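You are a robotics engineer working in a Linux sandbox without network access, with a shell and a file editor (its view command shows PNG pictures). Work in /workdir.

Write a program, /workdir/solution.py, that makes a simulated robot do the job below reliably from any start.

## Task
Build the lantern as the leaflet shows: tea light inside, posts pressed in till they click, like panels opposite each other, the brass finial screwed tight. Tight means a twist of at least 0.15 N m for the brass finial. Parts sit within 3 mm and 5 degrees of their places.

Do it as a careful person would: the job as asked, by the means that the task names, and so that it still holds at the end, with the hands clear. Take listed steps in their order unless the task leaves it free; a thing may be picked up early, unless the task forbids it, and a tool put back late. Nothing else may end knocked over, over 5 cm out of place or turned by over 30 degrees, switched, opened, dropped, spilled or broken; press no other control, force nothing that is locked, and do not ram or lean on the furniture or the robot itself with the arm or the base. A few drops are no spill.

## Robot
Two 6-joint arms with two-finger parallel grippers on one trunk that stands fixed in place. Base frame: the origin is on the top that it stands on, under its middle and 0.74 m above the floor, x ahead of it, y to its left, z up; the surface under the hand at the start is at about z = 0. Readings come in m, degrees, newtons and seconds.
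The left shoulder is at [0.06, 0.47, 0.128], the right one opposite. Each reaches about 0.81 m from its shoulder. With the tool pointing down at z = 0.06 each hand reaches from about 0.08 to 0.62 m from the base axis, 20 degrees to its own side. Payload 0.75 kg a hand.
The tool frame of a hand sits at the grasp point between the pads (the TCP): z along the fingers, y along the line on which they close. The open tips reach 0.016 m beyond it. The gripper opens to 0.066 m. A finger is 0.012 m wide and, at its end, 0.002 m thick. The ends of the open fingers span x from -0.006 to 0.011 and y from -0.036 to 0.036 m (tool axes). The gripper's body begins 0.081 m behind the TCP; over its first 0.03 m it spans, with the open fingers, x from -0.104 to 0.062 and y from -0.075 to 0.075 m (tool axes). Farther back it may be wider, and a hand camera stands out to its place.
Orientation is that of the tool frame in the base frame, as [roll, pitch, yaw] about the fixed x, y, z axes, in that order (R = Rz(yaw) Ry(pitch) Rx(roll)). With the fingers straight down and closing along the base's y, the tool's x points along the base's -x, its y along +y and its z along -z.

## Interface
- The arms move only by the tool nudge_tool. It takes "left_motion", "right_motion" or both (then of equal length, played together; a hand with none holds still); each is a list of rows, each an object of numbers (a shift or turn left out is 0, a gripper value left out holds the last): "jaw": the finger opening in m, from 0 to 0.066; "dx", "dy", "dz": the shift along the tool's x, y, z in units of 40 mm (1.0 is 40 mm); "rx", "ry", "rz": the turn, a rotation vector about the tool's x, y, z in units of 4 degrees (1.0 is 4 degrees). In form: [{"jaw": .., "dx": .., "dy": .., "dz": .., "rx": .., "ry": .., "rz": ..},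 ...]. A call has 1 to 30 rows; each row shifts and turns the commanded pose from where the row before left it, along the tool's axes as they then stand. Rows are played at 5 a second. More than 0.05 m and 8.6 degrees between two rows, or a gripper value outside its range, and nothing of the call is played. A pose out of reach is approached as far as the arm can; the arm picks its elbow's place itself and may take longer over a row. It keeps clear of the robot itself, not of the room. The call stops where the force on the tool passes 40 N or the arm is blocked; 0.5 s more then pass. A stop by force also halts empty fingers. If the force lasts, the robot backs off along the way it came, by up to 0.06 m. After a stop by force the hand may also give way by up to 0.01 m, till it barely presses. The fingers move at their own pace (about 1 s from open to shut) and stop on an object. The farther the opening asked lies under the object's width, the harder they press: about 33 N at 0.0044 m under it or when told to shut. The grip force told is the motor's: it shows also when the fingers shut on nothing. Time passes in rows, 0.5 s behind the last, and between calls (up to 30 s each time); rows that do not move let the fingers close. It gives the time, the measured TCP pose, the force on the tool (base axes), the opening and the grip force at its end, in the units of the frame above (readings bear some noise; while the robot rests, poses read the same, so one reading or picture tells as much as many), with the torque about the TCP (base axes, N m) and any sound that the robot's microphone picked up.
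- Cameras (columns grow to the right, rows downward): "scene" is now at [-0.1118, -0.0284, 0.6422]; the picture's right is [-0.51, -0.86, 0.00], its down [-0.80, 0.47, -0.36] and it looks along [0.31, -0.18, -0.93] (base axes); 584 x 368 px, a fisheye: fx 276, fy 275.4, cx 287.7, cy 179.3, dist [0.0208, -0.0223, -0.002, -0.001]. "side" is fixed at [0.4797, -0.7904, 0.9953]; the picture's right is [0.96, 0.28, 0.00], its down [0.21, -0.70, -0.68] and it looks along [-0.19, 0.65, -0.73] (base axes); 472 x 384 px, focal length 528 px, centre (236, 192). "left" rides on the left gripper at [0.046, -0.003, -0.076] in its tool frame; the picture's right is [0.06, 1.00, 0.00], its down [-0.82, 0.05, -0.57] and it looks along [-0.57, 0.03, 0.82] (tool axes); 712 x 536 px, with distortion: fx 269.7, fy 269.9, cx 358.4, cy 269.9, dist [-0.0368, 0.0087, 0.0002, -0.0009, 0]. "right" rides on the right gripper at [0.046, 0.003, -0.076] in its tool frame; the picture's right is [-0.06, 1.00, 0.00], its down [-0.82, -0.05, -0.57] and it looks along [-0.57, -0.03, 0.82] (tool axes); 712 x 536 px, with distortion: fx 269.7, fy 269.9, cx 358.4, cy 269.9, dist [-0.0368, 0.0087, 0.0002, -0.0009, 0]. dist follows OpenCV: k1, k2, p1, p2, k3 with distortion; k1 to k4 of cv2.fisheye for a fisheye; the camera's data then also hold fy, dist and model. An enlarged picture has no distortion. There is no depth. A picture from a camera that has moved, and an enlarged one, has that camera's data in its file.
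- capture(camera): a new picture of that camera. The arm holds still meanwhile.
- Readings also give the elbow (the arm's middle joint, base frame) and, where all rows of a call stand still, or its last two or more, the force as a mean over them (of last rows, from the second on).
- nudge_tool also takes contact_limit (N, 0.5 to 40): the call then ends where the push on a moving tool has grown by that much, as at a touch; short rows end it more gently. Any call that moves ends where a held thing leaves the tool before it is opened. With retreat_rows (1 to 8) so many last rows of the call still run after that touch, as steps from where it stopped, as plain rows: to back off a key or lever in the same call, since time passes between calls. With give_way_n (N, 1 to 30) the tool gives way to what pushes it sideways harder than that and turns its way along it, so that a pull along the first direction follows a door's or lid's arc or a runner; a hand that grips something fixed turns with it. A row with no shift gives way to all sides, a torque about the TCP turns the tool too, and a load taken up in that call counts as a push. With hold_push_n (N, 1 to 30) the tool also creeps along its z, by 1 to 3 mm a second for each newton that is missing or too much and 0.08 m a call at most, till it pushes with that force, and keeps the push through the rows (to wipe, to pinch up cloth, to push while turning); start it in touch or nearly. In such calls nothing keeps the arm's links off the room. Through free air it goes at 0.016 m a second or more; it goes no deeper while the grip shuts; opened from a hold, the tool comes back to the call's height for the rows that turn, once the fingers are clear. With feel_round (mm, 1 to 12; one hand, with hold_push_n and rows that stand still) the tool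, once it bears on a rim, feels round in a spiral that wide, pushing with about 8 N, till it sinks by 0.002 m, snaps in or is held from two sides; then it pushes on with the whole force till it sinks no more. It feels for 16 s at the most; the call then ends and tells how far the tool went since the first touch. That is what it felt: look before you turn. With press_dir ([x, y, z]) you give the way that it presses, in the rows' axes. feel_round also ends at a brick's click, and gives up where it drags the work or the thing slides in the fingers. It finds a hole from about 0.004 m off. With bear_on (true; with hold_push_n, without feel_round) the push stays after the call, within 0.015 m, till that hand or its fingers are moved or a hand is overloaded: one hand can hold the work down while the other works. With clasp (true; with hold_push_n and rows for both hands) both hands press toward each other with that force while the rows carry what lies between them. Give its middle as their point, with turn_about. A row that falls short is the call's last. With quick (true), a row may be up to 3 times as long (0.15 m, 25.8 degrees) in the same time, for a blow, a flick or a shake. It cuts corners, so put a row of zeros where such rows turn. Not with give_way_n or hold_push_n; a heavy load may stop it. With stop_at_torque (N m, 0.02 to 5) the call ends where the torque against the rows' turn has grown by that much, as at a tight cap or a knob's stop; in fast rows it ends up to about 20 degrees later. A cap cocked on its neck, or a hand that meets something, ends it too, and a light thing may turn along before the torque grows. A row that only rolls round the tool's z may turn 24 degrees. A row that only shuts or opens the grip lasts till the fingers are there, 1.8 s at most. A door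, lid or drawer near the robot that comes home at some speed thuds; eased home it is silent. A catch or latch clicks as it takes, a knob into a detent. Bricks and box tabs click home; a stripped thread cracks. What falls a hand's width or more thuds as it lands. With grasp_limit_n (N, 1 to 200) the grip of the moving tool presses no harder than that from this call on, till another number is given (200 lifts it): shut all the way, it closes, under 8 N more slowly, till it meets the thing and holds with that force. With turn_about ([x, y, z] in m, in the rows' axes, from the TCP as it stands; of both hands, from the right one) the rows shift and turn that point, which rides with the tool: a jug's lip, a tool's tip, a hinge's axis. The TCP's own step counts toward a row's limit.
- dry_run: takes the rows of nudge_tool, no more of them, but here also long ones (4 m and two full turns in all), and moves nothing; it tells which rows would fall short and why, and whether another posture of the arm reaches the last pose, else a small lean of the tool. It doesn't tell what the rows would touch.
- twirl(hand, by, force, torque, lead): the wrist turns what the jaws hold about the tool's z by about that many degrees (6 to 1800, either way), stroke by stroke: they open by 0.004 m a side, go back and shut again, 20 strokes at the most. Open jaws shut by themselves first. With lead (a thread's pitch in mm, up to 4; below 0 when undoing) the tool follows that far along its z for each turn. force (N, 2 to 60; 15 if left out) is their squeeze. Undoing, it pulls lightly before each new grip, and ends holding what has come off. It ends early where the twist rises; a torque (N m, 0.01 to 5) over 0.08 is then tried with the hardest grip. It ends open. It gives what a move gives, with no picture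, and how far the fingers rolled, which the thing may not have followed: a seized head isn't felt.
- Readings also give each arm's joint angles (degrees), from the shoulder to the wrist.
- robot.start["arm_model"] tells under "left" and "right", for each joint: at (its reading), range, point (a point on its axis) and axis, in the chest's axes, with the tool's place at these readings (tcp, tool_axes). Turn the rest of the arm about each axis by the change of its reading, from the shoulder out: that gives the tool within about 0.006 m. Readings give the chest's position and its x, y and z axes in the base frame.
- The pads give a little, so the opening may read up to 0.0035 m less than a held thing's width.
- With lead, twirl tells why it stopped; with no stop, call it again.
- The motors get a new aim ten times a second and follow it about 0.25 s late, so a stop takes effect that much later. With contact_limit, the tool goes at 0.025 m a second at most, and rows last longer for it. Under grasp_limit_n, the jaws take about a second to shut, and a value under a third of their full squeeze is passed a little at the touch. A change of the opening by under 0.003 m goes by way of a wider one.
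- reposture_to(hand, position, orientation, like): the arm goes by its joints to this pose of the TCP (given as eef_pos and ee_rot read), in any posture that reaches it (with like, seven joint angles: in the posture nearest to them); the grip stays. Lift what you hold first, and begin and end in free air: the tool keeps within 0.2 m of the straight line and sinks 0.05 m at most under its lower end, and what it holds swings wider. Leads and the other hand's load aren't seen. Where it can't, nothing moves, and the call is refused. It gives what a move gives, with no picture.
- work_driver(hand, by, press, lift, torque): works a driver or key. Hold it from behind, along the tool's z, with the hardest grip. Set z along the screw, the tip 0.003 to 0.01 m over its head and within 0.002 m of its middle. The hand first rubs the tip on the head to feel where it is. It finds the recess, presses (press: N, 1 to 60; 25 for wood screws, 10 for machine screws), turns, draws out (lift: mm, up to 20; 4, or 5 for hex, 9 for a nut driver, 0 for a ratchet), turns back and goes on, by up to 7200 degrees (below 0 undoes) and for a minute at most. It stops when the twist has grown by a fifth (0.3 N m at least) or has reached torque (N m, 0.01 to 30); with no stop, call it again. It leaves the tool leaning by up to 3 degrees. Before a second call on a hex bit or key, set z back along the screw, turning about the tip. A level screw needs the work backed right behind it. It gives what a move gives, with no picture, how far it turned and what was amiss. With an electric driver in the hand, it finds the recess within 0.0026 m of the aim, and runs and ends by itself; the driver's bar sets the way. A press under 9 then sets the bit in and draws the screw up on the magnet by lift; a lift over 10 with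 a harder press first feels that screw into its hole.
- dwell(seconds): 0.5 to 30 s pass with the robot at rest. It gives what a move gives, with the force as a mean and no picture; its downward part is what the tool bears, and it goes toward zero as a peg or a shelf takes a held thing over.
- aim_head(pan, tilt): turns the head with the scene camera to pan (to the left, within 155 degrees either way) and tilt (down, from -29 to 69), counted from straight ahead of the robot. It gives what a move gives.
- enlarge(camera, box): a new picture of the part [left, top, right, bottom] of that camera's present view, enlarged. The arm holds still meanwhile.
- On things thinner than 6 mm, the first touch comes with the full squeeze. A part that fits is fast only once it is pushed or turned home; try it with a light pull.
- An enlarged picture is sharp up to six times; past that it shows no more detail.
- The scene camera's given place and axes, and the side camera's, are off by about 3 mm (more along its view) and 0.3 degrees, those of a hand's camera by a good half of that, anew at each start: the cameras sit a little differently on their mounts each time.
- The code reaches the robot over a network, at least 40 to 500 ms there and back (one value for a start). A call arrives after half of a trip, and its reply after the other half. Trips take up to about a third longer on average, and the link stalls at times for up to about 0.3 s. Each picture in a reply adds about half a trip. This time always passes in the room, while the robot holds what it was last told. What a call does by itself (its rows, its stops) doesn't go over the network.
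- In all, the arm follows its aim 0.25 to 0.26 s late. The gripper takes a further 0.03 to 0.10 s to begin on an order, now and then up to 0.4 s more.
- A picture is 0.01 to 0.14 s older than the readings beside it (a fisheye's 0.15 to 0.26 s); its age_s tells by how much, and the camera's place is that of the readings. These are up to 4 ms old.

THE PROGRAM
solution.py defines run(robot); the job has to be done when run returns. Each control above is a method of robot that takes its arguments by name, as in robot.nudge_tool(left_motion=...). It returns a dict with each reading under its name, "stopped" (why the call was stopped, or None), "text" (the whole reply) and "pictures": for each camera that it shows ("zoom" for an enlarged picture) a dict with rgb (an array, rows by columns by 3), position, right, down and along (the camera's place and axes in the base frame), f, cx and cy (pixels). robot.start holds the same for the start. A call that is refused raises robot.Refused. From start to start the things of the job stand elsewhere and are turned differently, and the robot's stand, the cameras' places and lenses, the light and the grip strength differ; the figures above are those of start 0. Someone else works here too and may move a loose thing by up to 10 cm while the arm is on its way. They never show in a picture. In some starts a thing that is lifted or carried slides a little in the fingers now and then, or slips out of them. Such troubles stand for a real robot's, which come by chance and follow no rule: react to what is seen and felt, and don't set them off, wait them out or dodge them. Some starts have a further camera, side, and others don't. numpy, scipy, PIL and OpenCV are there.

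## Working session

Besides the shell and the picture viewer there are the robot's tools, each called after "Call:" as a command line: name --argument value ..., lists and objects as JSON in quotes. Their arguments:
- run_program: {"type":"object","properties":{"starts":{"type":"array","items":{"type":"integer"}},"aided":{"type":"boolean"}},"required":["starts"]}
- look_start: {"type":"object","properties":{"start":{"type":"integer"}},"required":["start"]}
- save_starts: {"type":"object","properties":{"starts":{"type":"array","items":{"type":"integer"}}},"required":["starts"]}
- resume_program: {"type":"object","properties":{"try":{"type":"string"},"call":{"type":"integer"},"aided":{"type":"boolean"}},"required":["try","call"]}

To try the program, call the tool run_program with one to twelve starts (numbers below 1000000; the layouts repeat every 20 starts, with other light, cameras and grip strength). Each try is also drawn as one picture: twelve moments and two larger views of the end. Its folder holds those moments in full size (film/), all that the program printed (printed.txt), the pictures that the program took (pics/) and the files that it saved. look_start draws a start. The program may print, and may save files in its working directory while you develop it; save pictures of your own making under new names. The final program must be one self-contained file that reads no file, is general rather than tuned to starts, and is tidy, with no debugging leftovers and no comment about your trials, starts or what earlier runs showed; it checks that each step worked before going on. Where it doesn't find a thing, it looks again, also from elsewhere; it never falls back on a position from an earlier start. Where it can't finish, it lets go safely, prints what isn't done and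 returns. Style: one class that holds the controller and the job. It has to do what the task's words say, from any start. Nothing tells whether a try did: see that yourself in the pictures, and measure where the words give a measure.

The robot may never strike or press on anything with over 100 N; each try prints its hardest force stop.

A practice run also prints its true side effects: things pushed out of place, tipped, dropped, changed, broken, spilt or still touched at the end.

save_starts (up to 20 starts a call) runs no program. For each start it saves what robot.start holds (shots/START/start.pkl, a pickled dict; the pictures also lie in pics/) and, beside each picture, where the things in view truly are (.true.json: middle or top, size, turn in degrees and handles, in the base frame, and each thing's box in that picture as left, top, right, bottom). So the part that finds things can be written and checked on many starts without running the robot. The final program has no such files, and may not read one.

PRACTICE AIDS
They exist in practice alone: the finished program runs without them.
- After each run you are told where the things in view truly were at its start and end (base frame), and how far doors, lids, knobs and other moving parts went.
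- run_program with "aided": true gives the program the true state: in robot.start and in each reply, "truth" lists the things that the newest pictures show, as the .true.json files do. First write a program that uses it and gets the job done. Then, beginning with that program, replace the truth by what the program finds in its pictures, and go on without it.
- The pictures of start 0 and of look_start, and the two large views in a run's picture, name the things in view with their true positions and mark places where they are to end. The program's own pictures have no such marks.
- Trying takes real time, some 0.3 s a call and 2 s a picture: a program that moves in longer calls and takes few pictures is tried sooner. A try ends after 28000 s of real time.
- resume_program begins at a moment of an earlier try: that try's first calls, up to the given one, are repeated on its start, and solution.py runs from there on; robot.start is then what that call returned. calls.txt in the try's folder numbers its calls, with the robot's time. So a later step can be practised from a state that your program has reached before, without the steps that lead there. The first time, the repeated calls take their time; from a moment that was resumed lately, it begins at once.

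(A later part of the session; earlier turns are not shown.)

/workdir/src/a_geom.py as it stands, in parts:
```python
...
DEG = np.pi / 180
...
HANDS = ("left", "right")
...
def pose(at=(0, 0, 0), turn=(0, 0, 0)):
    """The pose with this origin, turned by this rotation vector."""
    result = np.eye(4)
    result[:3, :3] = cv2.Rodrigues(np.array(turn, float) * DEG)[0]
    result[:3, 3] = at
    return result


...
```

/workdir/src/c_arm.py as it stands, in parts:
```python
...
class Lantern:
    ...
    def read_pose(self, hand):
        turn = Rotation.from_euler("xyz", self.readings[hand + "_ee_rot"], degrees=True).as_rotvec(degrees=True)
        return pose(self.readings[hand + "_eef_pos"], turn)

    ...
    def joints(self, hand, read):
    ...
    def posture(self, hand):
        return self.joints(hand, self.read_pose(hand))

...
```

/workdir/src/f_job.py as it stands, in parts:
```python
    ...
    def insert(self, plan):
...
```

```bash
cd /workdir; cat src/f_job.py; cat dev/devtail.py dev/e7.py dev/e8.py dev/build.sh dev/mock.py dev/lg.py dev/k9.py dev/truth.py dev/dv.py dev/p1.py
```

```text
    # ------------------------------------------------------------------------ taking and setting down

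    def holding(self, hand):
        width = self.parts[self.arms[hand].held].shape.width
        return max(width - 0.004, 0.0006) < self.readings[hand + "_width"] < width + 0.004

    def take(self, plan):
        hand, name = plan.hand, plan.name
        part, arm = self.parts[name], self.arms[hand]
        self.park(HANDS[hand == "left"])
        self.travel(hand, part.pose @ plan.grip @ pose(UP * -BACK), self.opening_for(name))
        self.confirm(name, hand)
        tool = part.pose @ plan.grip
        if lean_of(part.pose) < 4:
            tool = pose(carry(tool, PAD), (0, 0, yaw_of(part.pose))) @ pose(-carry(plan.grip, PAD)) @ plan.grip
        self.glide(hand, tool @ pose(UP * -0.006))
        self.settle(hand, tool, across=1.3 * MM, along=1.3 * MM, turn=0.8, tries=4)
        self.set_jaw(hand, 0)
        arm.held, part.hold = name, pose(carry(inverse(self.tool(hand)), tool[:3, 3]) * [1, 0, 1]) @ inverse(plan.grip)
        self.note('gripped', gmm(tool, self.tool(hand)), self.readings[hand + "_width"])
        if not self.holding(hand):
            raise Mishap(f"the fingers missed the {name}")
        self.glide(hand, raised(self.tool(hand), part.shape.lift), 0.006)

    def confirm(self, name, hand):
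        part = self.parts[name]
        view = self.look(hand, carry(part.pose, part.shape.corners.mean(0)), 420)
        spread = doubt((1, 1, 0.3), (1, 1, 1.5)) if part.shape.lift > 0.03 else doubt((3, 3, 0.5), (1, 1, 5))
        part.pose = self.measure(name, part.pose, spread, [view]).pose

    def move_base(self, frame):
        """Notes where the base is, with all that is fitted to it."""
        for part in self.parts.values():
            if part.seat is not None:
                part.pose = frame @ part.seat

    def inspect(self, hand):
        """Measures how the held part sits in the fingers and where its seat is, in the same pictures."""
        name, base = self.arms[hand].held, self.parts["base"]
        part = self.parts[name]
        foot = (self.tool(hand) @ part.hold)[:3, 3]
        views = [self.look(hand, foot, 440), self.look("scene", foot * [0.5, 0.5, 1] + UP * 0.02, 110)]
        tool = self.tool(hand)
        part.pose = tool @ part.hold
        seen = self.measure(name, part.pose, doubt((2, 1, 2), (1.5, 3, 1.5), tool, carry(tool, PAD) - foot), views)
        part.pose, part.hold = seen.pose, inverse(tool) @ seen.pose
        roof = self.parts["roof"]
        if roof.seat is None:
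            self.move_base(self.measure("base", base.pose, doubt((2, 2, 0.1), (0.05, 0.05, 1.5)), views).pose)
            return base.pose @ self.steps[0][1]
        self.move_base(self.measure("roof", roof.pose, doubt((2, 2, 0.3), (0.1, 0.1, 1.5)), views).pose @ inverse(roof.seat))
        return base.pose @ self.steps[0][1]

    def height(self, hand, goal):
        return (self.tool(hand) @ self.parts[self.arms[hand].held].hold - goal)[2, 3]

    def lower(self, hand, goal, height, pace):
        """Takes the held part straight to this height over a pose, and tells how far it stays above that."""
        self.glide(hand, raised(goal, height) @ inverse(self.parts[self.arms[hand].held].hold), pace, learn=False)
        return self.height(hand, goal) - height

    def press(self, hand, force, **options):
        down = self.arms[hand].aim[:3, :3].T @ -UP
        return self.ask("nudge_tool", **{hand + "_motion": [{"dz": 0.0}] * 3}, hold_push_n=force, press_dir=down.tolist(), **options)

    def let_go(self, hand):
        name = self.arms[hand].held
        self.parts[name].pose = self.tool(hand) @ self.parts[name].hold
        self.rest(hand)
        self.set_jaw(hand, self.opening_for(name))
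        self.draw_back(hand)

    def draw_back(self, hand):
        self.arms[hand].held = None
        tool, skin, solids = self.tool(hand), self.hand_skin(self.readings[hand + "_width"]), self.obstacles(hand)
        back = AWAY
        for farther in (0.035, 0.05):
            end = tool @ pose(UP * -farther)
            joints = self.posture_for(hand, end)
            if not reachable(joints) or self.clearance(hand, joints, end, skin, solids) < 0.001:
                break
            back = farther
        self.glide(hand, tool @ pose(UP * -back), 0.008)

    def insert(self, plan):
        hand, part = plan.hand, self.parts[plan.name]
        turn = inverse(self.parts["base"].pose @ self.steps[0][1]) @ plan.goal
        self.travel(hand, raised(plan.goal, part.shape.rims[0] + HOVER) @ inverse(part.hold))
        goal = self.inspect(hand) @ turn
        for rim in part.shape.rims:
            for attempt in range(12):
                if attempt % 3 == 2:
                    goal = self.inspect(hand) @ turn
                self.settle(hand, raised(goal, rim + 0.003) @ inverse(part.hold), part.hold[:3, 3], 0.8 * MM, 1.5 * MM, tries=3)
                aimed = gmm(goal, self.tool(hand) @ part.hold)
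                short = self.lower(hand, goal, rim - 0.005, 0.0015)
                self.note('TRY', plan.name, aimed, gmm(goal, self.tool(hand) @ part.hold), self.readings[hand + "_wrist_force"], self.sounds[-1])
                if short < 0.0025 or part.kind == "finial":
                    break
                if part.kind == "post" and attempt:
                    self.press(hand, part.shape.force, feel_round=2)
                    self.note('felt', gmm(goal, self.tool(hand) @ part.hold), self.sounds[-1])
                    if self.height(hand, goal) < rim - 0.004:
                        break
                self.lower(hand, goal, rim + 0.003, 0.004)
            else:
                raise Unfinished(f"the {plan.name} doesn't go in")
        if part.kind == "finial":
            return
        if self.height(hand, goal) > 0.001:
            self.lower(hand, goal, -0.001, 0.004)
        self.note('down', gmm(goal, self.tool(hand) @ part.hold), self.readings[hand + "_wrist_force"], self.sounds[-1])
        if part.kind == "post":
            self.press(hand, part.shape.force)
            self.note('pressed', gmm(goal, self.tool(hand) @ part.hold), self.readings[hand + "_wrist_force"], self.sounds[-1])
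        self.let_go(hand)

    def fit_next(self):
        kind, seat = self.steps[0]
        plan = None
        for name, part in self.parts.items():
            if part.kind == kind and part.seat is None:
                plan = self.plan_fitting(name, part.pose, plan.strain if plan else np.inf) or plan
        part, base = self.parts[plan.name], self.parts["base"]
        self.note('PLAN', plan.name, plan.hand, mm(part.pose @ plan.grip), round(plan.strain, 1))
        self.take(plan)
        self.insert(plan)
        self.steps.pop(0)
        part.seat, part.pose = seat, base.pose @ seat
        if kind == "post":
            base.shape = joined(base.shape, self.parts.pop(plan.name).shape, seat)
        self.check(str(len(self.steps)))
        return plan.hand


import pickle, time, os
class Dev(Lantern):
    log=[]; count=0; t0=time.time()
    def ask(self,control,**kw):
        try: r=super().ask(control,**kw)
        finally: Dev.count+=1
        Dev.log.append(dict(n=Dev.count,name=control,kw=kw,r={k:v for k,v in r.items() if k!='pictures'},aim={h:a.aim.copy() for h,a in self.arms.items()}))
        if r.get('stopped'): self.note('STOP',control,r['stopped'])
        if r.get('heard'): self.note('HEARD',r['heard'])
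        return r
    def note(self,*a): print(f"[{Dev.count} {self.readings['clock']:.0f}s]",*a,file=open('notes.txt','a'))
    def check(self,tag):
        pickle.dump({k:v for k,v in self.__dict__.items() if k!='robot'},open(f'ck_{tag}.pkl','wb')); self.note('checkpoint',tag)
    def restore(self,path):
        self.__dict__.update(pickle.load(open(path,'rb'))); self.readings.update(self.robot.start)
    def measure(self,name,guess,spread,views):
        r=super().measure(name,guess,spread,views)
        self.note('fit',name,mm(r.pose),'d',gmm(guess,r.pose),round(float(r.match),2),r.points)
        sheet([draw(v,[(self.parts[name].shape,r.pose)],crop=400) for v in views],len(views),f'fit_{Dev.count:03d}_{name.replace(" ","")}.png')
        return r
    def dump(self): pickle.dump(Dev.log,open('log.pkl','wb')); print('real',round(time.time()-Dev.t0))
def run(robot):
    x=Dev(robot)
    try: main(x)
    finally: x.dump()
def setup(x):
    for h in HANDS:
        q=x.posture(h); e=x.joints(h,x.parking(h)); x.follow(h,list(np.linspace(q,e,12)[1:]),jaw=0.066)
    x.find_board(); x.note('stand',mm(x.stand))
    b,P=true_parts(x.robot.start['truth']+x.readings['truth'])
    for n,p in P.items():
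        if n!='base': x.parts[n]=new_part(kind(n),p)
    for h,s in zip(HANDS,(1,-1)):
        for yaw,tilt,at in((-90,0,(0.0,0.15,0.22)),(-20,-15,(0.08,0.17,0.21)),(-110,25,(0.03,0.12,0.19))):
            T=grasp(yaw*s,tilt,np.array(at)*[1,s,1]); x.travel(h,T); v=x.look(h,on_plane(x.tool(h)@x.arms[h].mount,np.array([0,-0.25,1]))[0],480)
        x.park(h)
    x.check('setup')
def main(x):
    setup(x)
    while x.steps: h=x.fit_next()
    for k in range(3):
        r=x.ask('twirl',hand=h,by=1800,torque=0.2,lead=1.0); x.note(r['text'])
        if r['stopped']: break
def main(x):
    rng=np.random.default_rng(0); D=[]
    G={'left':grasp(-90,30,(0.27,0.13,0.22)),'right':grasp(60,15,(0.27,-0.15,0.22))}
    for h in HANDS: x.follow(h,list(np.linspace(x.posture(h),x.joints(h,G[h]),15)[1:]),jaw=0)
    Q={h:x.joints(h,G[h]) for h in HANDS}
    def go(seq,tag):
        x.ask('nudge_tool',**{h+'_motion':x.rows(h,[x.links(h,q)[7] for q in seq[h]]) for h in HANDS})
        for h in HANDS: D.append((tag,h,np.array(seq[h]),x.posture(h),np.r_[x.readings[h+'_wrist_force'],x.readings[h+'_wrist_torque']],x.readings['clock'],x.readings.get(h+'_mean force')))
    sg=np.array([1,-1,1,-1,1,1])*DEG
    for tag,step,n,rows in(('a',0.03,24,1),('b',0.12,16,1),('c',0.12,12,5),('d',0.5,8,1)):
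        go({h:[Q[h]-3*sg]*3+[Q[h]-2*sg,Q[h]-1.5*sg,Q[h]-sg] for h in HANDS},'-')
        for k in range(n): go({h:[Q[h]+sg*(-1+step*(k+(i+1)/rows)) for i in range(rows)] for h in HANDS},tag)
    for k in range(8):
        go({h:[Q[h]-3*sg]*3+[Q[h]-sg*a for a in(2,1.2,0.8,0.5,0.3,0.2,0.1,0.05,0.02,0,0,0)] for h in HANDS},'e')
    P={'left':(0.1,0.17),'right':(0.1,-0.17)}
    for yaw,tilt in((-80,30),(-30,25)):
        T={h:grasp(yaw*s,tilt,(*P[h],0.012)) for h,s in zip(HANDS,(1,-1))}
        for z in (0.22,0.03):
            go({h:list(np.linspace(x.joints(h,x.arms[h].aim),x.joints(h,raised(T[h],z)),16)[1:]) for h in HANDS},'-')
        for k in range(14):
            go({h:[x.joints(h,moved(T[h],np.r_[rng.uniform(-1,1,2)*0.012,-rng.uniform(0.008,0.022),rng.uniform(-1,1,3)*3*DEG]))]*6 for h in HANDS},'k')
        go({h:list(np.linspace(x.joints(h,x.arms[h].aim),x.joints(h,raised(T[h],0.1)),6)[1:]) for h in HANDS},'-')
    pickle.dump(D,open('D.pkl','wb'))
#!/bin/sh
cd /workdir; cat src/*.py dev/dv.py dev/truth.py dev/devtail.py "$@" > solution.py; python3 -m py_compile solution.py
"""Kinematic smoke test: python3 dev/mock.py START (uses solution.py with perfect senses)"""
import sys,os,pickle,json,glob
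exec(open('/workdir/solution.py').read())
s=int(sys.argv[1]); d=pickle.load(open(f'/workdir/shots/{s}/start.pkl','rb'))
d['truth']=[t for f in glob.glob(f'/workdir/shots/{s}/pics/*.true.json') for t in json.load(open(f))['things']]
os.makedirs('/tmp/mock',exist_ok=True); os.chdir('/tmp/mock')
FRICTION*=0
class Rob:
    start=d
    def __init__(s): s.r={k:v for k,v in d.items() if k!='pictures'}; s.T={}
    def reply(s): s.r['clock']+=1; return dict(s.r,stopped=None,text='',pictures={})
    def nudge_tool(s,**kw):
        for h in HANDS:
            T=s.T.get(h,X.read_pose(h))
            for row in kw.get(h+'_motion',[]):
                v=np.array([row.get(k,0) for k in('dx','dy','dz','rx','ry','rz')]); assert np.linalg.norm(v[:3])*0.04<0.05 and np.linalg.norm(v[3:])*4<8.6
                T=T@pose(v[:3]*0.04,v[3:]*4)
                if 'jaw' in row:
                    assert 0<=row['jaw']<=0.066
                    near=min(X.parts.values(),key=lambda p:np.linalg.norm((p.pose-X.stand@T)[:2,3])+(p.seat is not None)) if row['jaw']==0 else None
                    s.r[h+'_width']=near.shape.width if near else row['jaw']
            s.T[h]=T; s.r[h+'_eef_pos']=T[:3,3].tolist(); s.r[h+'_ee_rot']=Rotation.from_matrix(T[:3,:3]).as_euler('xyz',degrees=True).tolist()
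        return s.reply()
    def twirl(s,**kw): return s.reply()
class M(Dev):
    def find_board(x):
        b,P=true_parts(d['truth']); x.stand=pose(-b); x.parts['base']=new_part('base',P['base']); x.parts['base'].seat=np.eye(4)
    def look(x,camera,target,span): return SimpleNamespace(camera=camera,located=True)
    def measure(x,name,guess,spread,views): return SimpleNamespace(pose=guess,match=0.4,points=200,covariance=np.eye(6)*1e-8)
    def check(x,tag): pass
X=M(Rob()); main(X); print('calls',Dev.count,'real',time.time()-Dev.t0)
import sys,pickle
exec(''.join(open(f'/workdir/src/{n}.py').read() for n in('a_geom','b_vision','c_arm'))+'\n'+open('/workdir/dev/dv.py').read())
run,h,a,b=sys.argv[1],sys.argv[2],int(sys.argv[3]),int(sys.argv[4])
L=pickle.load(open(f'/workdir/runs/{run}/log.pkl','rb')); s=int(run.split('start')[1])%20
x=Lantern(SimpleNamespace(start=pickle.load(open(f'/workdir/shots/{s}/start.pkl','rb'))))
for e in L[a-1:b]:
    if e['name'] in('enlarge','capture'): continue
    x.readings.update(e['r']); T=x.read_pose(h); rows=e['kw'].get(h+'_motion',[])
    print(e['n'],len(rows),{k:v for k,v in e['kw'].items() if 'motion' not in k and k!='press_dir'},'at',np.round(T[:3,3]*1e3,1),'aim-read',gmm(T,e['aim'][h]),'lag',np.round((x.joints(h,e['aim'][h])-x.posture(h))/DEG,2),'F',e['r'][h+'_wrist_force'],(e['r']['text'].split('head pan, tilt')[1].split('\n',1)[1:] or [''])[0][:150].replace('\n',' ') if len(sys.argv)>5 else '')
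import sys,pickle
exec(''.join(open(f'/workdir/src/{n}.py').read() for n in('a_geom','b_vision','c_arm'))+'\n'+open('/workdir/dev/dv.py').read())
def jac(x,h,q):
    F=x.links(h,q); ax=np.array([f[:3,:3]@a for f,a in zip(F[1:7],JOINT_AXES)]); return np.r_[np.cross(ax,F[7][:3,3]-np.array([f[:3,3] for f in F[1:7]])).T,ax.T]
def rows(run):
    L=pickle.load(open(f'/workdir/runs/{run}/log.pkl','rb')); s=int(run.split('start')[1])%20
    x=Lantern(SimpleNamespace(start=pickle.load(open(f'/workdir/shots/{s}/start.pkl','rb')))); out={h:[] for h in HANDS}; bad=set()
    for e in L:
        if e['name']!='nudge_tool': continue
        x.readings.update(e['r'])
        for h in HANDS:
            if h+'_motion' not in e['kw']: continue
            if 'hold_push_n' in e['kw'] and not e['r']['stopped']: bad.add(h)
            elif e['r']['stopped']: bad.discard(h)
            if h in bad: continue
            q=x.posture(h); W=np.r_[e['r'][h+'_wrist_force'],e['r'][h+'_wrist_torque']]
            out[h].append(np.r_[x.joints(h,e['aim'][h])-q,-jac(x,h,q).T@W,q,e['n']])
    return {h:np.array(v) for h,v in out.items()}
if __name__=='__main__':
  for run in ('013_start1','013_start3','013_start12','011_start7','011_start1'):
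    for h,D in rows(run).items():
        if len(D)<15: continue
        r=[]
        for j in range(6):
            A=np.c_[D[:,j],np.ones(len(D))]; c=np.linalg.lstsq(A,D[:,6+j],rcond=None)[0]; res=D[:,6+j]-A@c
            r.append(f'{c[0]:.1f}/{c[1]:.2f}/{res.std()/c[0]/DEG:.2f}/{D[:,j].std()/DEG:.2f}')
        print(run,h,len(D),' '.join(r))
NAMES={'battery tea light':'tea light','lantern roof':'roof','copper roof step':'copper step','black roof step':'black step','brass finial':'finial'}
def true_parts(things):
    tr={t['name']:t for t in things}; b=np.array(tr['lantern base']['centre'])*[1,1,0]; P={}
    P['base']=pose(UP*MAT)
    for k,n in NAMES.items():
        t=tr[k]; c=np.array(t['centre'])-b; h=t['size'][2]; tilt=t.get('tilt',0)
        if tilt>45: R=pose(turn=(0,0,t['yaw']))@pose(turn=(0,tilt,0))
        elif tilt>3: R=pose(turn=(0,-tilt,0) if c[0]<-0.09 else (-tilt,0,0))@pose(turn=(0,0,t['yaw']))
        else: R=pose(turn=(0,0,t['yaw']))
        P[n]=pose(c)@R@pose(UP*-h/2)
    for i,(a,y) in enumerate([(5,225),(-50,225),(5,170),(-50,170)]): P[f'post {i+1}']=pose(np.array([a,y,9])*MM)
    for n,a in zip(('tree panel 1','tree panel 2','sunburst panel 1','sunburst panel 2'),[-57,47,-5,99]): P[n]=pose(np.array([a,-205,9])*MM,(0,0,90))
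    return b,P
def kind(n): return n.rstrip(' 1234')
def draw(view,items,scale=1.0,crop=None):
    im=(255*(view.rgb/255)**0.7).astype(np.uint8); pts=[]
    for form,frame in items:
        eye=view.lens[:3,3]; le=carry(inverse(frame),eye)
        fc=np.einsum("nkj,nj->nk",form.faces,unit(le-form.points)); cr=(form.faces[:,0]*form.faces[:,1]).sum(1)
        k=(fc.max(1)>0)&((fc.min(1)<0)|(cr<0.6)|(cr>0.9999)); P=carry(frame,form.points)
        k&=in_sight(form.points,le,form.solids)&in_sight(P,eye,view.screens)&within(view,pixels(view,P)); pts.append(pixels(view,P[k]))
    pts=np.concatenate(pts); lo=np.zeros(2,int)
    if crop and len(pts):
        lo=np.maximum(pts.min(0)-20,0).astype(int); hi=(pts.max(0)+20).astype(int); im=im[lo[1]:hi[1],lo[0]:hi[0]]; scale=crop/max(im.shape[:2])
    elif crop: scale=crop/max(im.shape[:2])
    im=cv2.resize(im,None,fx=scale,fy=scale,interpolation=cv2.INTER_CUBIC)
    for u in (pts-lo+0.5)*scale-0.5: cv2.circle(im,(int(u[0]*16),int(u[1]*16)),12,(255,0,255),-1,cv2.LINE_AA,4)
    if crop: im=np.pad(im[:crop,:crop],((0,max(0,crop-im.shape[0])),(0,max(0,crop-im.shape[1])),(0,0)))
    return im
def sheet(ims,cols,path):
    H=max(i.shape[0] for i in ims); W=max(i.shape[1] for i in ims)
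    ims=[np.pad(i,((0,H-i.shape[0]),(0,W-i.shape[1]),(0,0))) for i in ims]; ims+=[ims[0]*0]*(-len(ims)%cols)
    cv2.imwrite(path,np.vstack([np.hstack(ims[i:i+cols]) for i in range(0,len(ims),cols)])[...,::-1])
def mm(T): return np.round(np.r_[T[:3,3]*1000,Rotation.from_matrix(T[:3,:3]).as_euler('xyz',degrees=True)],1)
def gmm(A,B): return np.round(gap(A,B)*[1e3,1e3,1e3,57.3,57.3,57.3],1)
np.set_printoptions(precision=2,suppress=True,linewidth=220)
import sys,pickle,time,json,glob
exec(''.join(open(f'src/{n}.py').read() for n in('a_geom','b_vision','c_arm','d_plan'))+'\n'+open('dev/dv.py').read()+open('dev/truth.py').read())
def world(s):
    d=pickle.load(open(f'shots/{s}/start.pkl','rb')); x=Lantern(SimpleNamespace(start=d))
    b,P=true_parts([t for f in glob.glob(f'shots/{s}/pics/*.true.json') for t in json.load(open(f))['things']])
    x.stand=pose(-b); x.parts={n:new_part(kind(n),p) for n,p in P.items()}
    return x,b
def desc(x,p):
    T=x.parts[p.name].pose@p.grip; G=p.goal@p.grip
    f=lambda T:f'{np.arctan2(-T[0,1],T[1,1])/DEG:.0f}/{180-lean_of(T):.0f}'
    return f'{p.name[:2]}{p.name[-1]}:{p.hand[0]} {f(T)}>{f(G)} {p.strain:.1f}'
def detour(x,n,out):
    p=x.plan_detour(n,x.parts[n].pose,x.fixtures()+x.part_solids([n]))
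    if not p: out.append('**FAIL '+n); return False
    out.append('{'+desc(x,p)+f' at {np.round(p.goal[:2,3]*1000)} lean {lean_of(p.goal):.0f}'+'}')
    x.parts[n].pose=p.goal if lean_of(p.goal)>LYING else resting(x.parts[n].shape,p.goal[:3,3],yaw_of(p.goal),0); return True
def job(x):
    out=[]
    for n in ('roof','copper step','black step','finial'):
        P=x.parts[n].pose
        if np.hypot(*P[:2,3])<0.2 and not x.plan_fitting(n,P,2.8) : out.append('{early'); detour(x,n,out)
    while x.steps:
        names=[n for n,p in x.parts.items() if p.kind==x.steps[0][0] and p.seat is None]
        for k in range(4):
            best=None
            for n in names: best=x.plan_fitting(n,x.parts[n].pose,best.strain if best else np.inf) or best
            if best: out.append(desc(x,best)); break
            if not detour(x,names[0],out): break
        p=x.parts[best.name if best else names[0]]; p.seat=x.steps.pop(0)[1]; p.pose=x.parts['base'].pose@p.seat
    return out
if __name__=='__main__':
  for s in map(int,sys.argv[1:]):
    x,b=world(s); t=time.time(); out=job(x)
    print(s,b[:2],f'{time.time()-t:.0f}s',' | '.join(out),flush=True)
```

```bash
cd /workdir; ls runs; ls runs/014*; head -c 1500 runs/014_start*/calls.txt; cat dev/k11.py; python3 - <<'E'
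import pickle,glob
L=pickle.load(open(glob.glob('runs/014*/log.pkl')[0],'rb'))
print(len(L)); print(L[10]['r']['text']); print(L[10]['kw'])
E
```

```text
002_start1
003_start1
004_start1
005_start1
006_start16
006_start7
006_start9
007_start10
007_start16
007_start7
007_start9
008_start1
009_start1
010_start1
011_start1
011_start7
012_start1
012_start12
012_start3
013_start1
013_start12
013_start3
014_start2
calls.txt
film
film.png
log.pkl
pics
printed.txt
solution.py
1 3.6 s nudge_tool
2 7.4 s nudge_tool
3 9.4 s nudge_tool
4 10.4 s nudge_tool
5 11.5 s nudge_tool
6 12.6 s nudge_tool
7 13.6 s nudge_tool
8 14.7 s nudge_tool
9 15.8 s nudge_tool
10 16.9 s nudge_tool
11 17.9 s nudge_tool
12 19.0 s nudge_tool
13 20.0 s nudge_tool
14 21.1 s nudge_tool
15 22.1 s nudge_tool
16 23.3 s nudge_tool
17 24.4 s nudge_tool
18 25.4 s nudge_tool
19 26.5 s nudge_tool
20 27.6 s nudge_tool
21 28.6 s nudge_tool
22 29.7 s nudge_tool
23 30.8 s nudge_tool
24 31.8 s nudge_tool
25 32.9 s nudge_tool
26 34.0 s nudge_tool
27 35.0 s nudge_tool
28 37.1 s nudge_tool
29 38.2 s nudge_tool
30 39.2 s nudge_tool
31 40.3 s nudge_tool
32 41.4 s nudge_tool
33 42.4 s nudge_tool
34 43.5 s nudge_tool
35 44.5 s nudge_tool
36 45.6 s nudge_tool
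37 46.7 s nudge_tool
38 47.7 s nudge_tool
39 48.8 s nudge_tool
40 49.9 s nudge_tool
41 51.0 s nudge_tool
42 52.0 s nudge_tool
43 53.1 s nudge_tool
44 54.1 s nudge_tool
45 56.2 s nudge_tool
46 58.1 s nudge_tool
47 59.9 s nudge_tool
48 61.8 s nudge_tool
49 63.7 s nudge_tool
50 65.5 s nudge_tool
51 67.4 s nudge_tool
52 69.2 s nudge_tool
53 71.1 s nudge_tool
54 73.0 s nudge_tool
55 74.9 s nudge_tool
56 76.8 s nudge_tool
57 78.7 s nudge_tool
58 80.7 s nudge_tool
59 81.9 s nudge_tool
60 83.1 s nudge_tool
61 84.2 s nudge_tool
62 85.3 s nudge_tool
63 86.5 s nudge_tool
64 87.6 s nudge_tool
65 88.9 s nudge_tool
66 90.0 s nudge_tool
67 94.1 s nudge_tool
68 98.0 s nudge_tool
69 101.9 s nudge_tool
70 105.8 s nudge_tool
71 109.7 s nudge_tool
72 113.6 s nudge_timport sys; sys.path.insert(0,'dev'); from k9 import *
L=pickle.load(open('runs/014_start2/log.pkl','rb')); x=Lantern(SimpleNamespace(start=pickle.load(open('shots/2/start.pkl','rb'))))
im=np.full((6*170,1500,3),255,np.uint8)
for a,h in enumerate(HANDS):
    E=[];Q=[];T=[]
    for e in L[2:74]:
        x.readings.update(e['r']); E.append(gap(e['aim'][h],x.read_pose(h))*[1e3,1e3,1e3,57.3,57.3,57.3]); Q.append((x.posture(h)-x.joints(h,e['aim'][h]))/DEG)
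        T.append(jac(x,h,x.posture(h)).T@np.r_[e['r'][h+'_wrist_force'],e['r'][h+'_wrist_torque']])
    E=np.array(E);Q=np.array(Q);T=np.array(T)
    for k,(V,sc) in enumerate(((E[:,:3],14),(E[:,3:],60),(Q,70))):
        o=(a*3+k)*170+85; cv2.line(im,(0,o),(1500,o),(0,0,0))
        for u in (1,-1): cv2.line(im,(0,o+u*sc),(1500,o+u*sc),(220,220,220))
        for j,c in zip(range(V.shape[1]),((0,0,255),(0,160,0),(255,0,0),(200,0,200),(0,150,220),(120,120,120))):
            cv2.polylines(im,[np.c_[np.arange(len(V))*20+10,o-V[:,j]*sc].astype(np.int32)],False,c,1,cv2.LINE_AA)
for n in (0,25,42,55,64): cv2.line(im,(n*20+10,0),(n*20+10,1020),(180,180,180))
cv2.imwrite('out/a.png',im)
print(L[5]['kw']['left_motion'],L[48]['kw']['left_motion'][0])
76
clock: 17.9
left_eef_pos: [0.271, 0.1257, 0.225]
left_ee_rot: [179.0, 29.6, 89.3]
left_wrist_force: [5.3, -8.9, 1.5]
left_wrist_torque: [-0.02, -0.1, 0.11]
left_width: 0.0001
left_grip_force: 23.7
left_joint angles: [49.7, -6.7, 0.0, 103.2, 20.7, 61.3, -47.2]
left_elbow: [0.0747, 0.4523, 0.4335]
right_eef_pos: [0.2772, -0.1486, 0.2282]
right_ee_rot: [179.4, 15.8, -120.3]
right_wrist_force: [3.0, 2.2, -1.0]
right_wrist_torque: [0.1, -0.03, 0.1]
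right_width: 0.0001
right_grip_force: 23.6
right_joint angles: [55.0, -4.8, 0.0, 97.1, 2.0, 72.2, -5.2]
right_elbow: [0.0809, -0.4432, 0.4309]
left joints allow a turn about the tool's z of: [120.0, -220.0]
right joints allow a turn about the tool's z of: [180.0, -170.0]
chest position: [-0.0, 0.0001, 0.1279]
chest axes: [[1.0, 0.0, 0.0], [0.0, 1.0, 0.0], [0.0, 0.0, 1.0]]
head pan, tilt: [-4.1, 68.8]
{'left_motion': [{'dx': 0.004956869881947457, 'dy': -0.001595007998049637, 'dz': -0.0031303085630247198, 'rx': 0.006232807206865673, 'ry': 0.0003120142371311274, 'rz': -0.0025650146273051727}], 'right_motion': [{'dx': 0.006210567139366127, 'dy': 0.0031210508130500086, 'dz': -0.0013774580656526533, 'rx': 0.0044512480892076305, 'ry': 0.008133335732653943, 'rz': -0.00199863651367229}]}
```

```bash
cd /workdir; cat > dev/k12.py <<'E'
import sys; sys.path.insert(0,'dev'); from k9 import *
L=pickle.load(open('runs/014_start2/log.pkl','rb'))
def replay(h,rr=None,pr=None,er=None,percall=False):
    x=Lantern(SimpleNamespace(start=pickle.load(open('shots/2/start.pkl','rb')))); T=x.read_pose(h); out=[]
    def rnd(T):
        T=T.copy()
        if pr: T[:3,3]=np.round(T[:3,3],pr)
        if er is not None: T[:3,:3]=Rotation.from_euler('xyz',np.round(Rotation.from_matrix(T[:3,:3]).as_euler('xyz',degrees=True),er),degrees=True).as_matrix()
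        return T
    for e in L[:74]:
        for row in e['kw'][h+'_motion']:
            v=np.array([row.get(k,0) for k in('dx','dy','dz','rx','ry','rz')])
            if rr: v=np.round(v,rr)
            T=T@pose(v[:3]*0.04,v[3:]*4)
            if not percall: T=rnd(T)
        T=rnd(T)
        x.readings.update(e['r']); q=x.posture(h); W=np.r_[e['r'][h+'_wrist_force'],e['r'][h+'_wrist_torque']]
        out.append(np.r_[(x.joints(h,T)-q)/DEG,-jac(x,h,q).T@W])
    return np.array(out)
for h in HANDS:
    for kw in ({},dict(rr=2),dict(rr=3),dict(pr=4),dict(pr=3),dict(er=1),dict(er=0),dict(pr=4,er=1),dict(pr=4,er=1,percall=True),dict(pr=4,er=2)):
        D=replay(h,**kw); idx=[*range(8,27),*range(30,44),*range(47,57),*range(59,66)]
        print(h,kw,D[idx,:6].std(0),D[66:74,:6].mean(0))
D=replay('left')
for i in range(2,74): print(i+1,D[i,:6],D[i,6:])
E
python3 dev/k12.py
```

```text
Traceback (most recent call last):
  File "/workdir/dev/k12.py", line 22, in <module>
    D=replay(h,**kw); idx=[*range(8,27),*range(30,44),*range(47,57),*range(59,66)]
  File "/workdir/dev/k12.py", line 11, in replay
    for row in e['kw'][h+'_motion']:
               ~~~~~~~^^^^^^^^^^^^^
KeyError: 'left_motion'
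```

```bash
cd /workdir; sed -i "s/e\['kw'\]\[h+'_motion'\]/e['kw'].get(h+'_motion',[])/" dev/k12.py; python3 dev/k12.py
```

```text
left {} [0.13 0.28 0.38 0.2  0.2  0.18] [ 0.55  0.13 -1.1  -0.25  0.88  0.29]
left {'rr': 2} [0.45 1.27 1.29 0.23 0.25 0.2 ] [-1.15  3.59 -4.66  0.25  0.52 -0.61]
left {'rr': 3} [0.14 0.32 0.37 0.19 0.17 0.19] [ 0.53  0.24 -1.05 -0.29  0.65  0.26]
left {'pr': 4} [0.15 0.11 0.13 0.21 0.16 0.19] [ 0.01 -0.23 -0.36 -0.13  0.33 -0.11]
left {'pr': 3} [0.24 1.29 1.25 0.22 0.16 0.3 ] [-0.46  4.16 -3.44 -0.21 -1.06 -0.05]
left {'er': 1} [0.25 0.11 0.13 0.62 0.51 0.32] [-0.57 -0.99  0.2   1.95 -1.67  0.25]
left {'er': 0} [0.66 0.93 1.02 0.84 1.5  2.26] [ 2.42  1.49 -2.33 -4.14  3.53 11.83]
left {'pr': 4, 'er': 1} [0.35 0.17 0.16 0.65 0.6  0.3 ] [-0.85 -1.22  0.7   2.02 -2.02  0.06]
left {'pr': 4, 'er': 1, 'percall': True} [0.15 0.27 0.31 0.29 0.21 0.41] [-0.17 -0.13 -0.58  0.52 -0.19  0.68]
left {'pr': 4, 'er': 2} [0.21 0.08 0.09 0.28 0.23 0.27] [-0.21 -0.45 -0.15  0.18 -0.04 -0.51]
right {} [0.12 0.19 0.16 0.15 0.15 0.2 ] [ 0.48 -0.33 -0.05 -0.14  0.33  0.65]
right {'rr': 2} [0.7  0.77 1.12 0.54 0.61 0.56] [-1.76  2.57 -2.96  1.67  1.48 -1.51]
right {'rr': 3} [0.13 0.2  0.19 0.16 0.18 0.18] [ 0.42 -0.3   0.05 -0.19  0.12  0.51]
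right {'pr': 4} [0.14 0.14 0.15 0.15 0.16 0.27] [ 0.63 -0.25 -0.34 -0.18  0.52  0.82]
right {'pr': 3} [0.68 0.43 0.86 0.2  0.41 0.6 ] [-2.78  1.18 -3.95  0.71  2.79 -2.66]
right {'er': 1} [0.28 0.75 0.92 0.48 1.21 0.3 ] [-0.31 -2.42  2.9   1.48 -3.89  0.45]
right {'er': 0} [0.99 0.53 0.64 2.   0.82 0.3 ] [-3.29 -2.11  2.32  8.29 -2.62  1.8 ]
right {'pr': 4, 'er': 1} [0.22 0.68 0.82 0.46 1.18 0.31] [-0.12 -2.35  2.69  1.41 -3.75  0.66]
right {'pr': 4, 'er': 1, 'percall': True} [0.18 0.4  0.51 0.36 0.66 0.75] [ 0.55 -1.31  1.35 -0.64 -1.83  2.13]
right {'pr': 4, 'er': 2} [0.16 0.11 0.19 0.19 0.2  0.26] [ 0.61 -0.15 -0.41 -0.39  0.72  0.61]
3 [ 0.56 -0.66  0.23 -0.35  0.19  0.24] [-0.44 -0.5   2.65  0.27  2.07  0.12]
4 [ 0.47 -0.66  0.16 -0.36  0.13  0.23] [ 0.08 -0.14  2.13  0.34  1.53  0.03]
5 [ 0.49 -0.68  0.17 -0.39  0.16  0.25] [ 0.43 -0.2   2.27  0.49  1.63  0.05]
6 [ 0.42 -0.62  0.16 -0.43  0.15  0.12] [0.01 0.08 2.93 0.49 1.99 0.1 ]
7 [ 0.46 -0.62  0.16 -0.46  0.18  0.15] [0.03 0.2  2.41 0.38 1.45 0.05]
8 [ 0.4  -0.57  0.03 -0.36  0.18  0.02] [-0.21  0.13  3.37  0.43  2.12  0.07]
9 [ 0.44 -0.56  0.03 -0.44  0.24  0.18] [ 0.05 -0.9   1.21  0.25  1.25  0.08]
10 [ 0.46 -0.57  0.05 -0.46  0.26  0.19] [0.14 0.31 2.35 0.42 1.47 0.08]
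11 [ 0.49 -0.42  0.   -0.47  0.3   0.16] [-0.06 -0.31  2.77  0.4   2.04  0.05]
12 [ 0.52 -0.43  0.   -0.5   0.33  0.19] [-0.08 -0.02  1.75  0.26  1.22  0.09]
13 [ 0.54 -0.44  0.   -0.52  0.38  0.2 ] [-0.24 -0.    2.03  0.21  1.39  0.04]
14 [ 0.56 -0.46  0.01 -0.54  0.41  0.21] [-0.34 -0.26  1.74  0.16  1.34  0.1 ]
15 [ 0.57 -0.47  0.03 -0.57  0.43  0.23] [0.38 0.3  2.7  0.58 1.63 0.04]
16 [ 0.56 -0.47  0.04 -0.67  0.37  0.25] [-0.15 -0.4   2.26  0.28  1.75 -0.01]
17 [ 0.53 -0.48  0.06 -0.57  0.11  0.26] [-0.17 -0.82  0.94 -0.01  1.07 -0.12]
18 [ 0.57 -0.48  0.05 -0.64  0.18  0.41] [-0.11 -0.14  1.46  0.1   1.14 -0.11]
19 [ 0.6  -0.51  0.08 -0.67  0.21  0.44] [-0.17 -0.15  1.3   0.06  1.02 -0.12]
20 [ 0.62 -0.52  0.1  -0.7   0.24  0.46] [-0.19 -0.31  2.15  0.17  1.6  -0.1 ]
21 [ 0.65 -0.53  0.1  -0.73  0.27  0.49] [-0.42 -0.43  1.66 -0.03  1.36 -0.09]
22 [ 0.62 -0.52  0.07 -0.77  0.34  0.55] [-0.03 -0.27  2.51  0.34  1.88 -0.04]
23 [ 0.54 -0.55  0.09 -0.39  0.28  0.38] [ 0.38 -0.17  2.54  0.58  1.76  0.08]
24 [ 0.33 -0.56 -0.01 -0.07  0.25 -0.  ] [0.05 0.21 3.02 0.54 1.94 0.07]
25 [ 0.34 -0.63  0.08 -0.11  0.11  0.02] [ 0.06 -0.12  2.09  0.42  1.51  0.1 ]
26 [ 0.39 -0.59  0.06 -0.22  0.22  0.11] [-0.32 -0.04  2.55  0.3   1.73  0.03]
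27 [ 0.38 -0.64  0.09 -0.16  0.17  0.05] [-0.47 -0.28  2.57  0.24  1.87  0.05]
28 [ 0.75 -0.6  -0.05 -0.71  0.59  0.69] [0.08 0.13 2.91 0.5  1.92 0.08]
29 [ 0.92 -0.56  0.07 -0.88  0.58  0.93] [-0.37 -0.19  2.95  0.32  2.16  0.08]
30 [ 0.74 -0.69 -0.   -0.32  0.6   0.48] [-0.12  0.09  2.76  0.39  1.85  0.06]
31 [ 0.65 -0.5  -0.03 -0.3   0.56  0.4 ] [ 0.09 -0.24  2.82  0.5   2.03  0.09]
32 [ 0.71 -0.52 -0.02 -0.4   0.66  0.46] [-0.18  0.04  2.96  0.41  2.02  0.09]
33 [ 0.76 -0.44 -0.21 -0.51  0.76  0.57] [0.01 0.06 2.9  0.49 1.88 0.08]
34 [ 0.62 -0.53 -0.12 -0.44  0.25  0.46] [ 0.37 -0.33  0.71  0.28  0.64  0.1 ]
35 [ 0.71 -0.68  0.03 -0.47  0.28  0.51] [-0.07 -0.23  2.51  0.43  1.77  0.12]
36 [ 0.79 -0.52  0.01 -0.68  0.34  0.68] [-0.08 -0.09  2.65  0.42  1.81  0.07]
37 [ 0.83 -0.57  0.03 -0.76  0.45  0.7 ] [-0.21  0.2   3.22  0.48  2.1   0.1 ]
38 [ 0.78 -0.53 -0.07 -0.52  0.59  0.4 ] [0.29 0.2  3.02 0.67 1.94 0.11]
39 [ 0.46 -0.51  0.01 -0.14  0.4   0.19] [-0.42 -0.19  2.67  0.36  1.97  0.13]
40 [ 0.57 -0.5   0.04 -0.27  0.49  0.32] [-0.02 -0.08  2.97  0.52  2.05  0.07]
41 [ 0.57 -0.37 -0.12 -0.34  0.58  0.3 ] [-0.5  -0.15  2.76  0.29  1.99  0.1 ]
42 [ 0.68 -0.36 -0.23 -0.44  0.65  0.37] [-0.09 -0.14  2.97  0.5   1.92  0.1 ]
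43 [ 0.59 -0.47 -0.13 -0.39  0.31  0.32] [-0.21 -0.36  1.4   0.2   1.18  0.11]
44 [ 0.59 -0.47 -0.09 -0.41  0.13  0.3 ] [ 0.52 -0.36  1.45  0.44  1.14  0.03]
45 [ 0.82 -0.51  0.08 -0.57  0.52  0.67] [ 0.15 -0.23  2.74  0.49  1.98  0.07]
46 [ 0.65 -0.48 -0.04 -0.48  0.41  0.58] [-0.35 -0.23  2.58  0.27  1.81  0.08]
47 [ 0.61 -0.32 -0.18 -0.42  0.48  0.39] [ 0.5  -0.36  2.44  0.6   1.79  0.07]
48 [ 0.67 -0.26 -0.33 -0.58  0.6   0.44] [-0.05 -0.1   2.83  0.46  1.87  0.08]
49 [ 0.74 -0.27 -0.4  -0.52  0.34  0.58] [-0.12 -0.14  1.63  0.24  1.19  0.08]
50 [ 0.68 -0.34 -0.24 -0.6   0.18  0.55] [ 0.14 -0.22  2.2   0.44  1.59  0.09]
51 [ 0.8  -0.29 -0.27 -0.72  0.27  0.68] [-0.84  0.34  3.18  0.22  1.92  0.07]
52 [ 0.95 -0.14 -0.49 -0.84  0.47  0.81] [-0.33 -0.26  2.93  0.35  1.96  0.08]
53 [ 0.57 -0.18 -0.64 -0.18  0.35  0.24] [-0.2   0.21  3.09  0.5   1.96  0.12]
54 [ 0.62 -0.02 -0.8  -0.19  0.51  0.25] [-0.05  0.36  2.98  0.54  1.81  0.1 ]
55 [ 0.62 -0.04 -0.72 -0.36  0.61  0.3 ] [ 0.13 -0.05  2.91  0.54  1.99  0.06]
56 [ 0.56  0.02 -0.84 -0.32  0.65  0.16] [0.01 0.04 2.83 0.5  1.82 0.09]
57 [ 0.71  0.22 -0.94 -0.5   0.86  0.29] [-0.57 -0.09  2.94  0.27  2.05 -0.  ]
58 [ 0.61  0.09 -0.94 -0.45  0.73  0.38] [0.51 0.22 3.1  0.75 1.99 0.1 ]
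59 [ 0.48  0.37 -1.35 -0.07  1.   -0.05] [-0.35  0.11  2.9   0.36  1.97  0.09]
60 [ 0.6   0.3  -1.06 -0.33  0.73  0.25] [0.05 0.03 2.87 0.55 1.92 0.11]
61 [ 0.7   0.16 -0.94 -0.41  0.7   0.46] [-0.52 -0.01  2.78  0.25  1.88  0.08]
62 [ 0.65 -0.02 -0.67 -0.32  0.5   0.5 ] [-0.16  0.15  2.83  0.42  1.86  0.06]
63 [ 0.66  0.23 -1.09 -0.06  0.86  0.34] [-0.27  0.1   3.02  0.52  2.01  0.11]
64 [ 0.85  0.16 -0.96 -0.43  0.69  0.71] [ 0.12 -0.    2.39  0.49  1.64  0.07]
65 [ 0.73  0.26 -0.91 -0.09  0.72  0.43] [-0.03 -0.07  2.93  0.58  1.99  0.08]
66 [ 0.78  0.21 -0.91 -0.28  0.73  0.48] [-0.48 -0.02  2.71  0.37  1.88  0.09]
67 [ 0.8   0.2  -0.97 -0.55  0.96  0.7 ] [-0.12 -0.09  2.66  0.39  1.85  0.07]
68 [ 0.68  0.24 -1.04 -0.51  0.8   0.56] [-0.27  0.07  3.02  0.44  2.01  0.08]
69 [ 0.4   0.11 -1.11  0.07  0.75 -0.11] [-0.24  0.31  3.34  0.48  1.94  0.07]
70 [ 0.66  0.18 -1.14 -0.3   1.08  0.4 ] [-0.03 -0.21  2.75  0.47  1.92  0.08]
71 [ 0.61  0.13 -0.96 -0.37  0.7   0.34] [0.07 0.14 3.06 0.62 1.96 0.1 ]
72 [ 0.4   0.11 -1.3  -0.04  1.08 -0.12] [-0.05 -0.41  2.63  0.44  1.85  0.08]
73 [ 0.46  0.01 -1.11 -0.26  0.75  0.25] [-0.06 -0.58  1.63  0.28  1.41  0.09]
74 [ 0.41  0.09 -1.13 -0.08  0.94  0.31] [-0.52 -0.14  1.98  0.23  1.48  0.07]
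```

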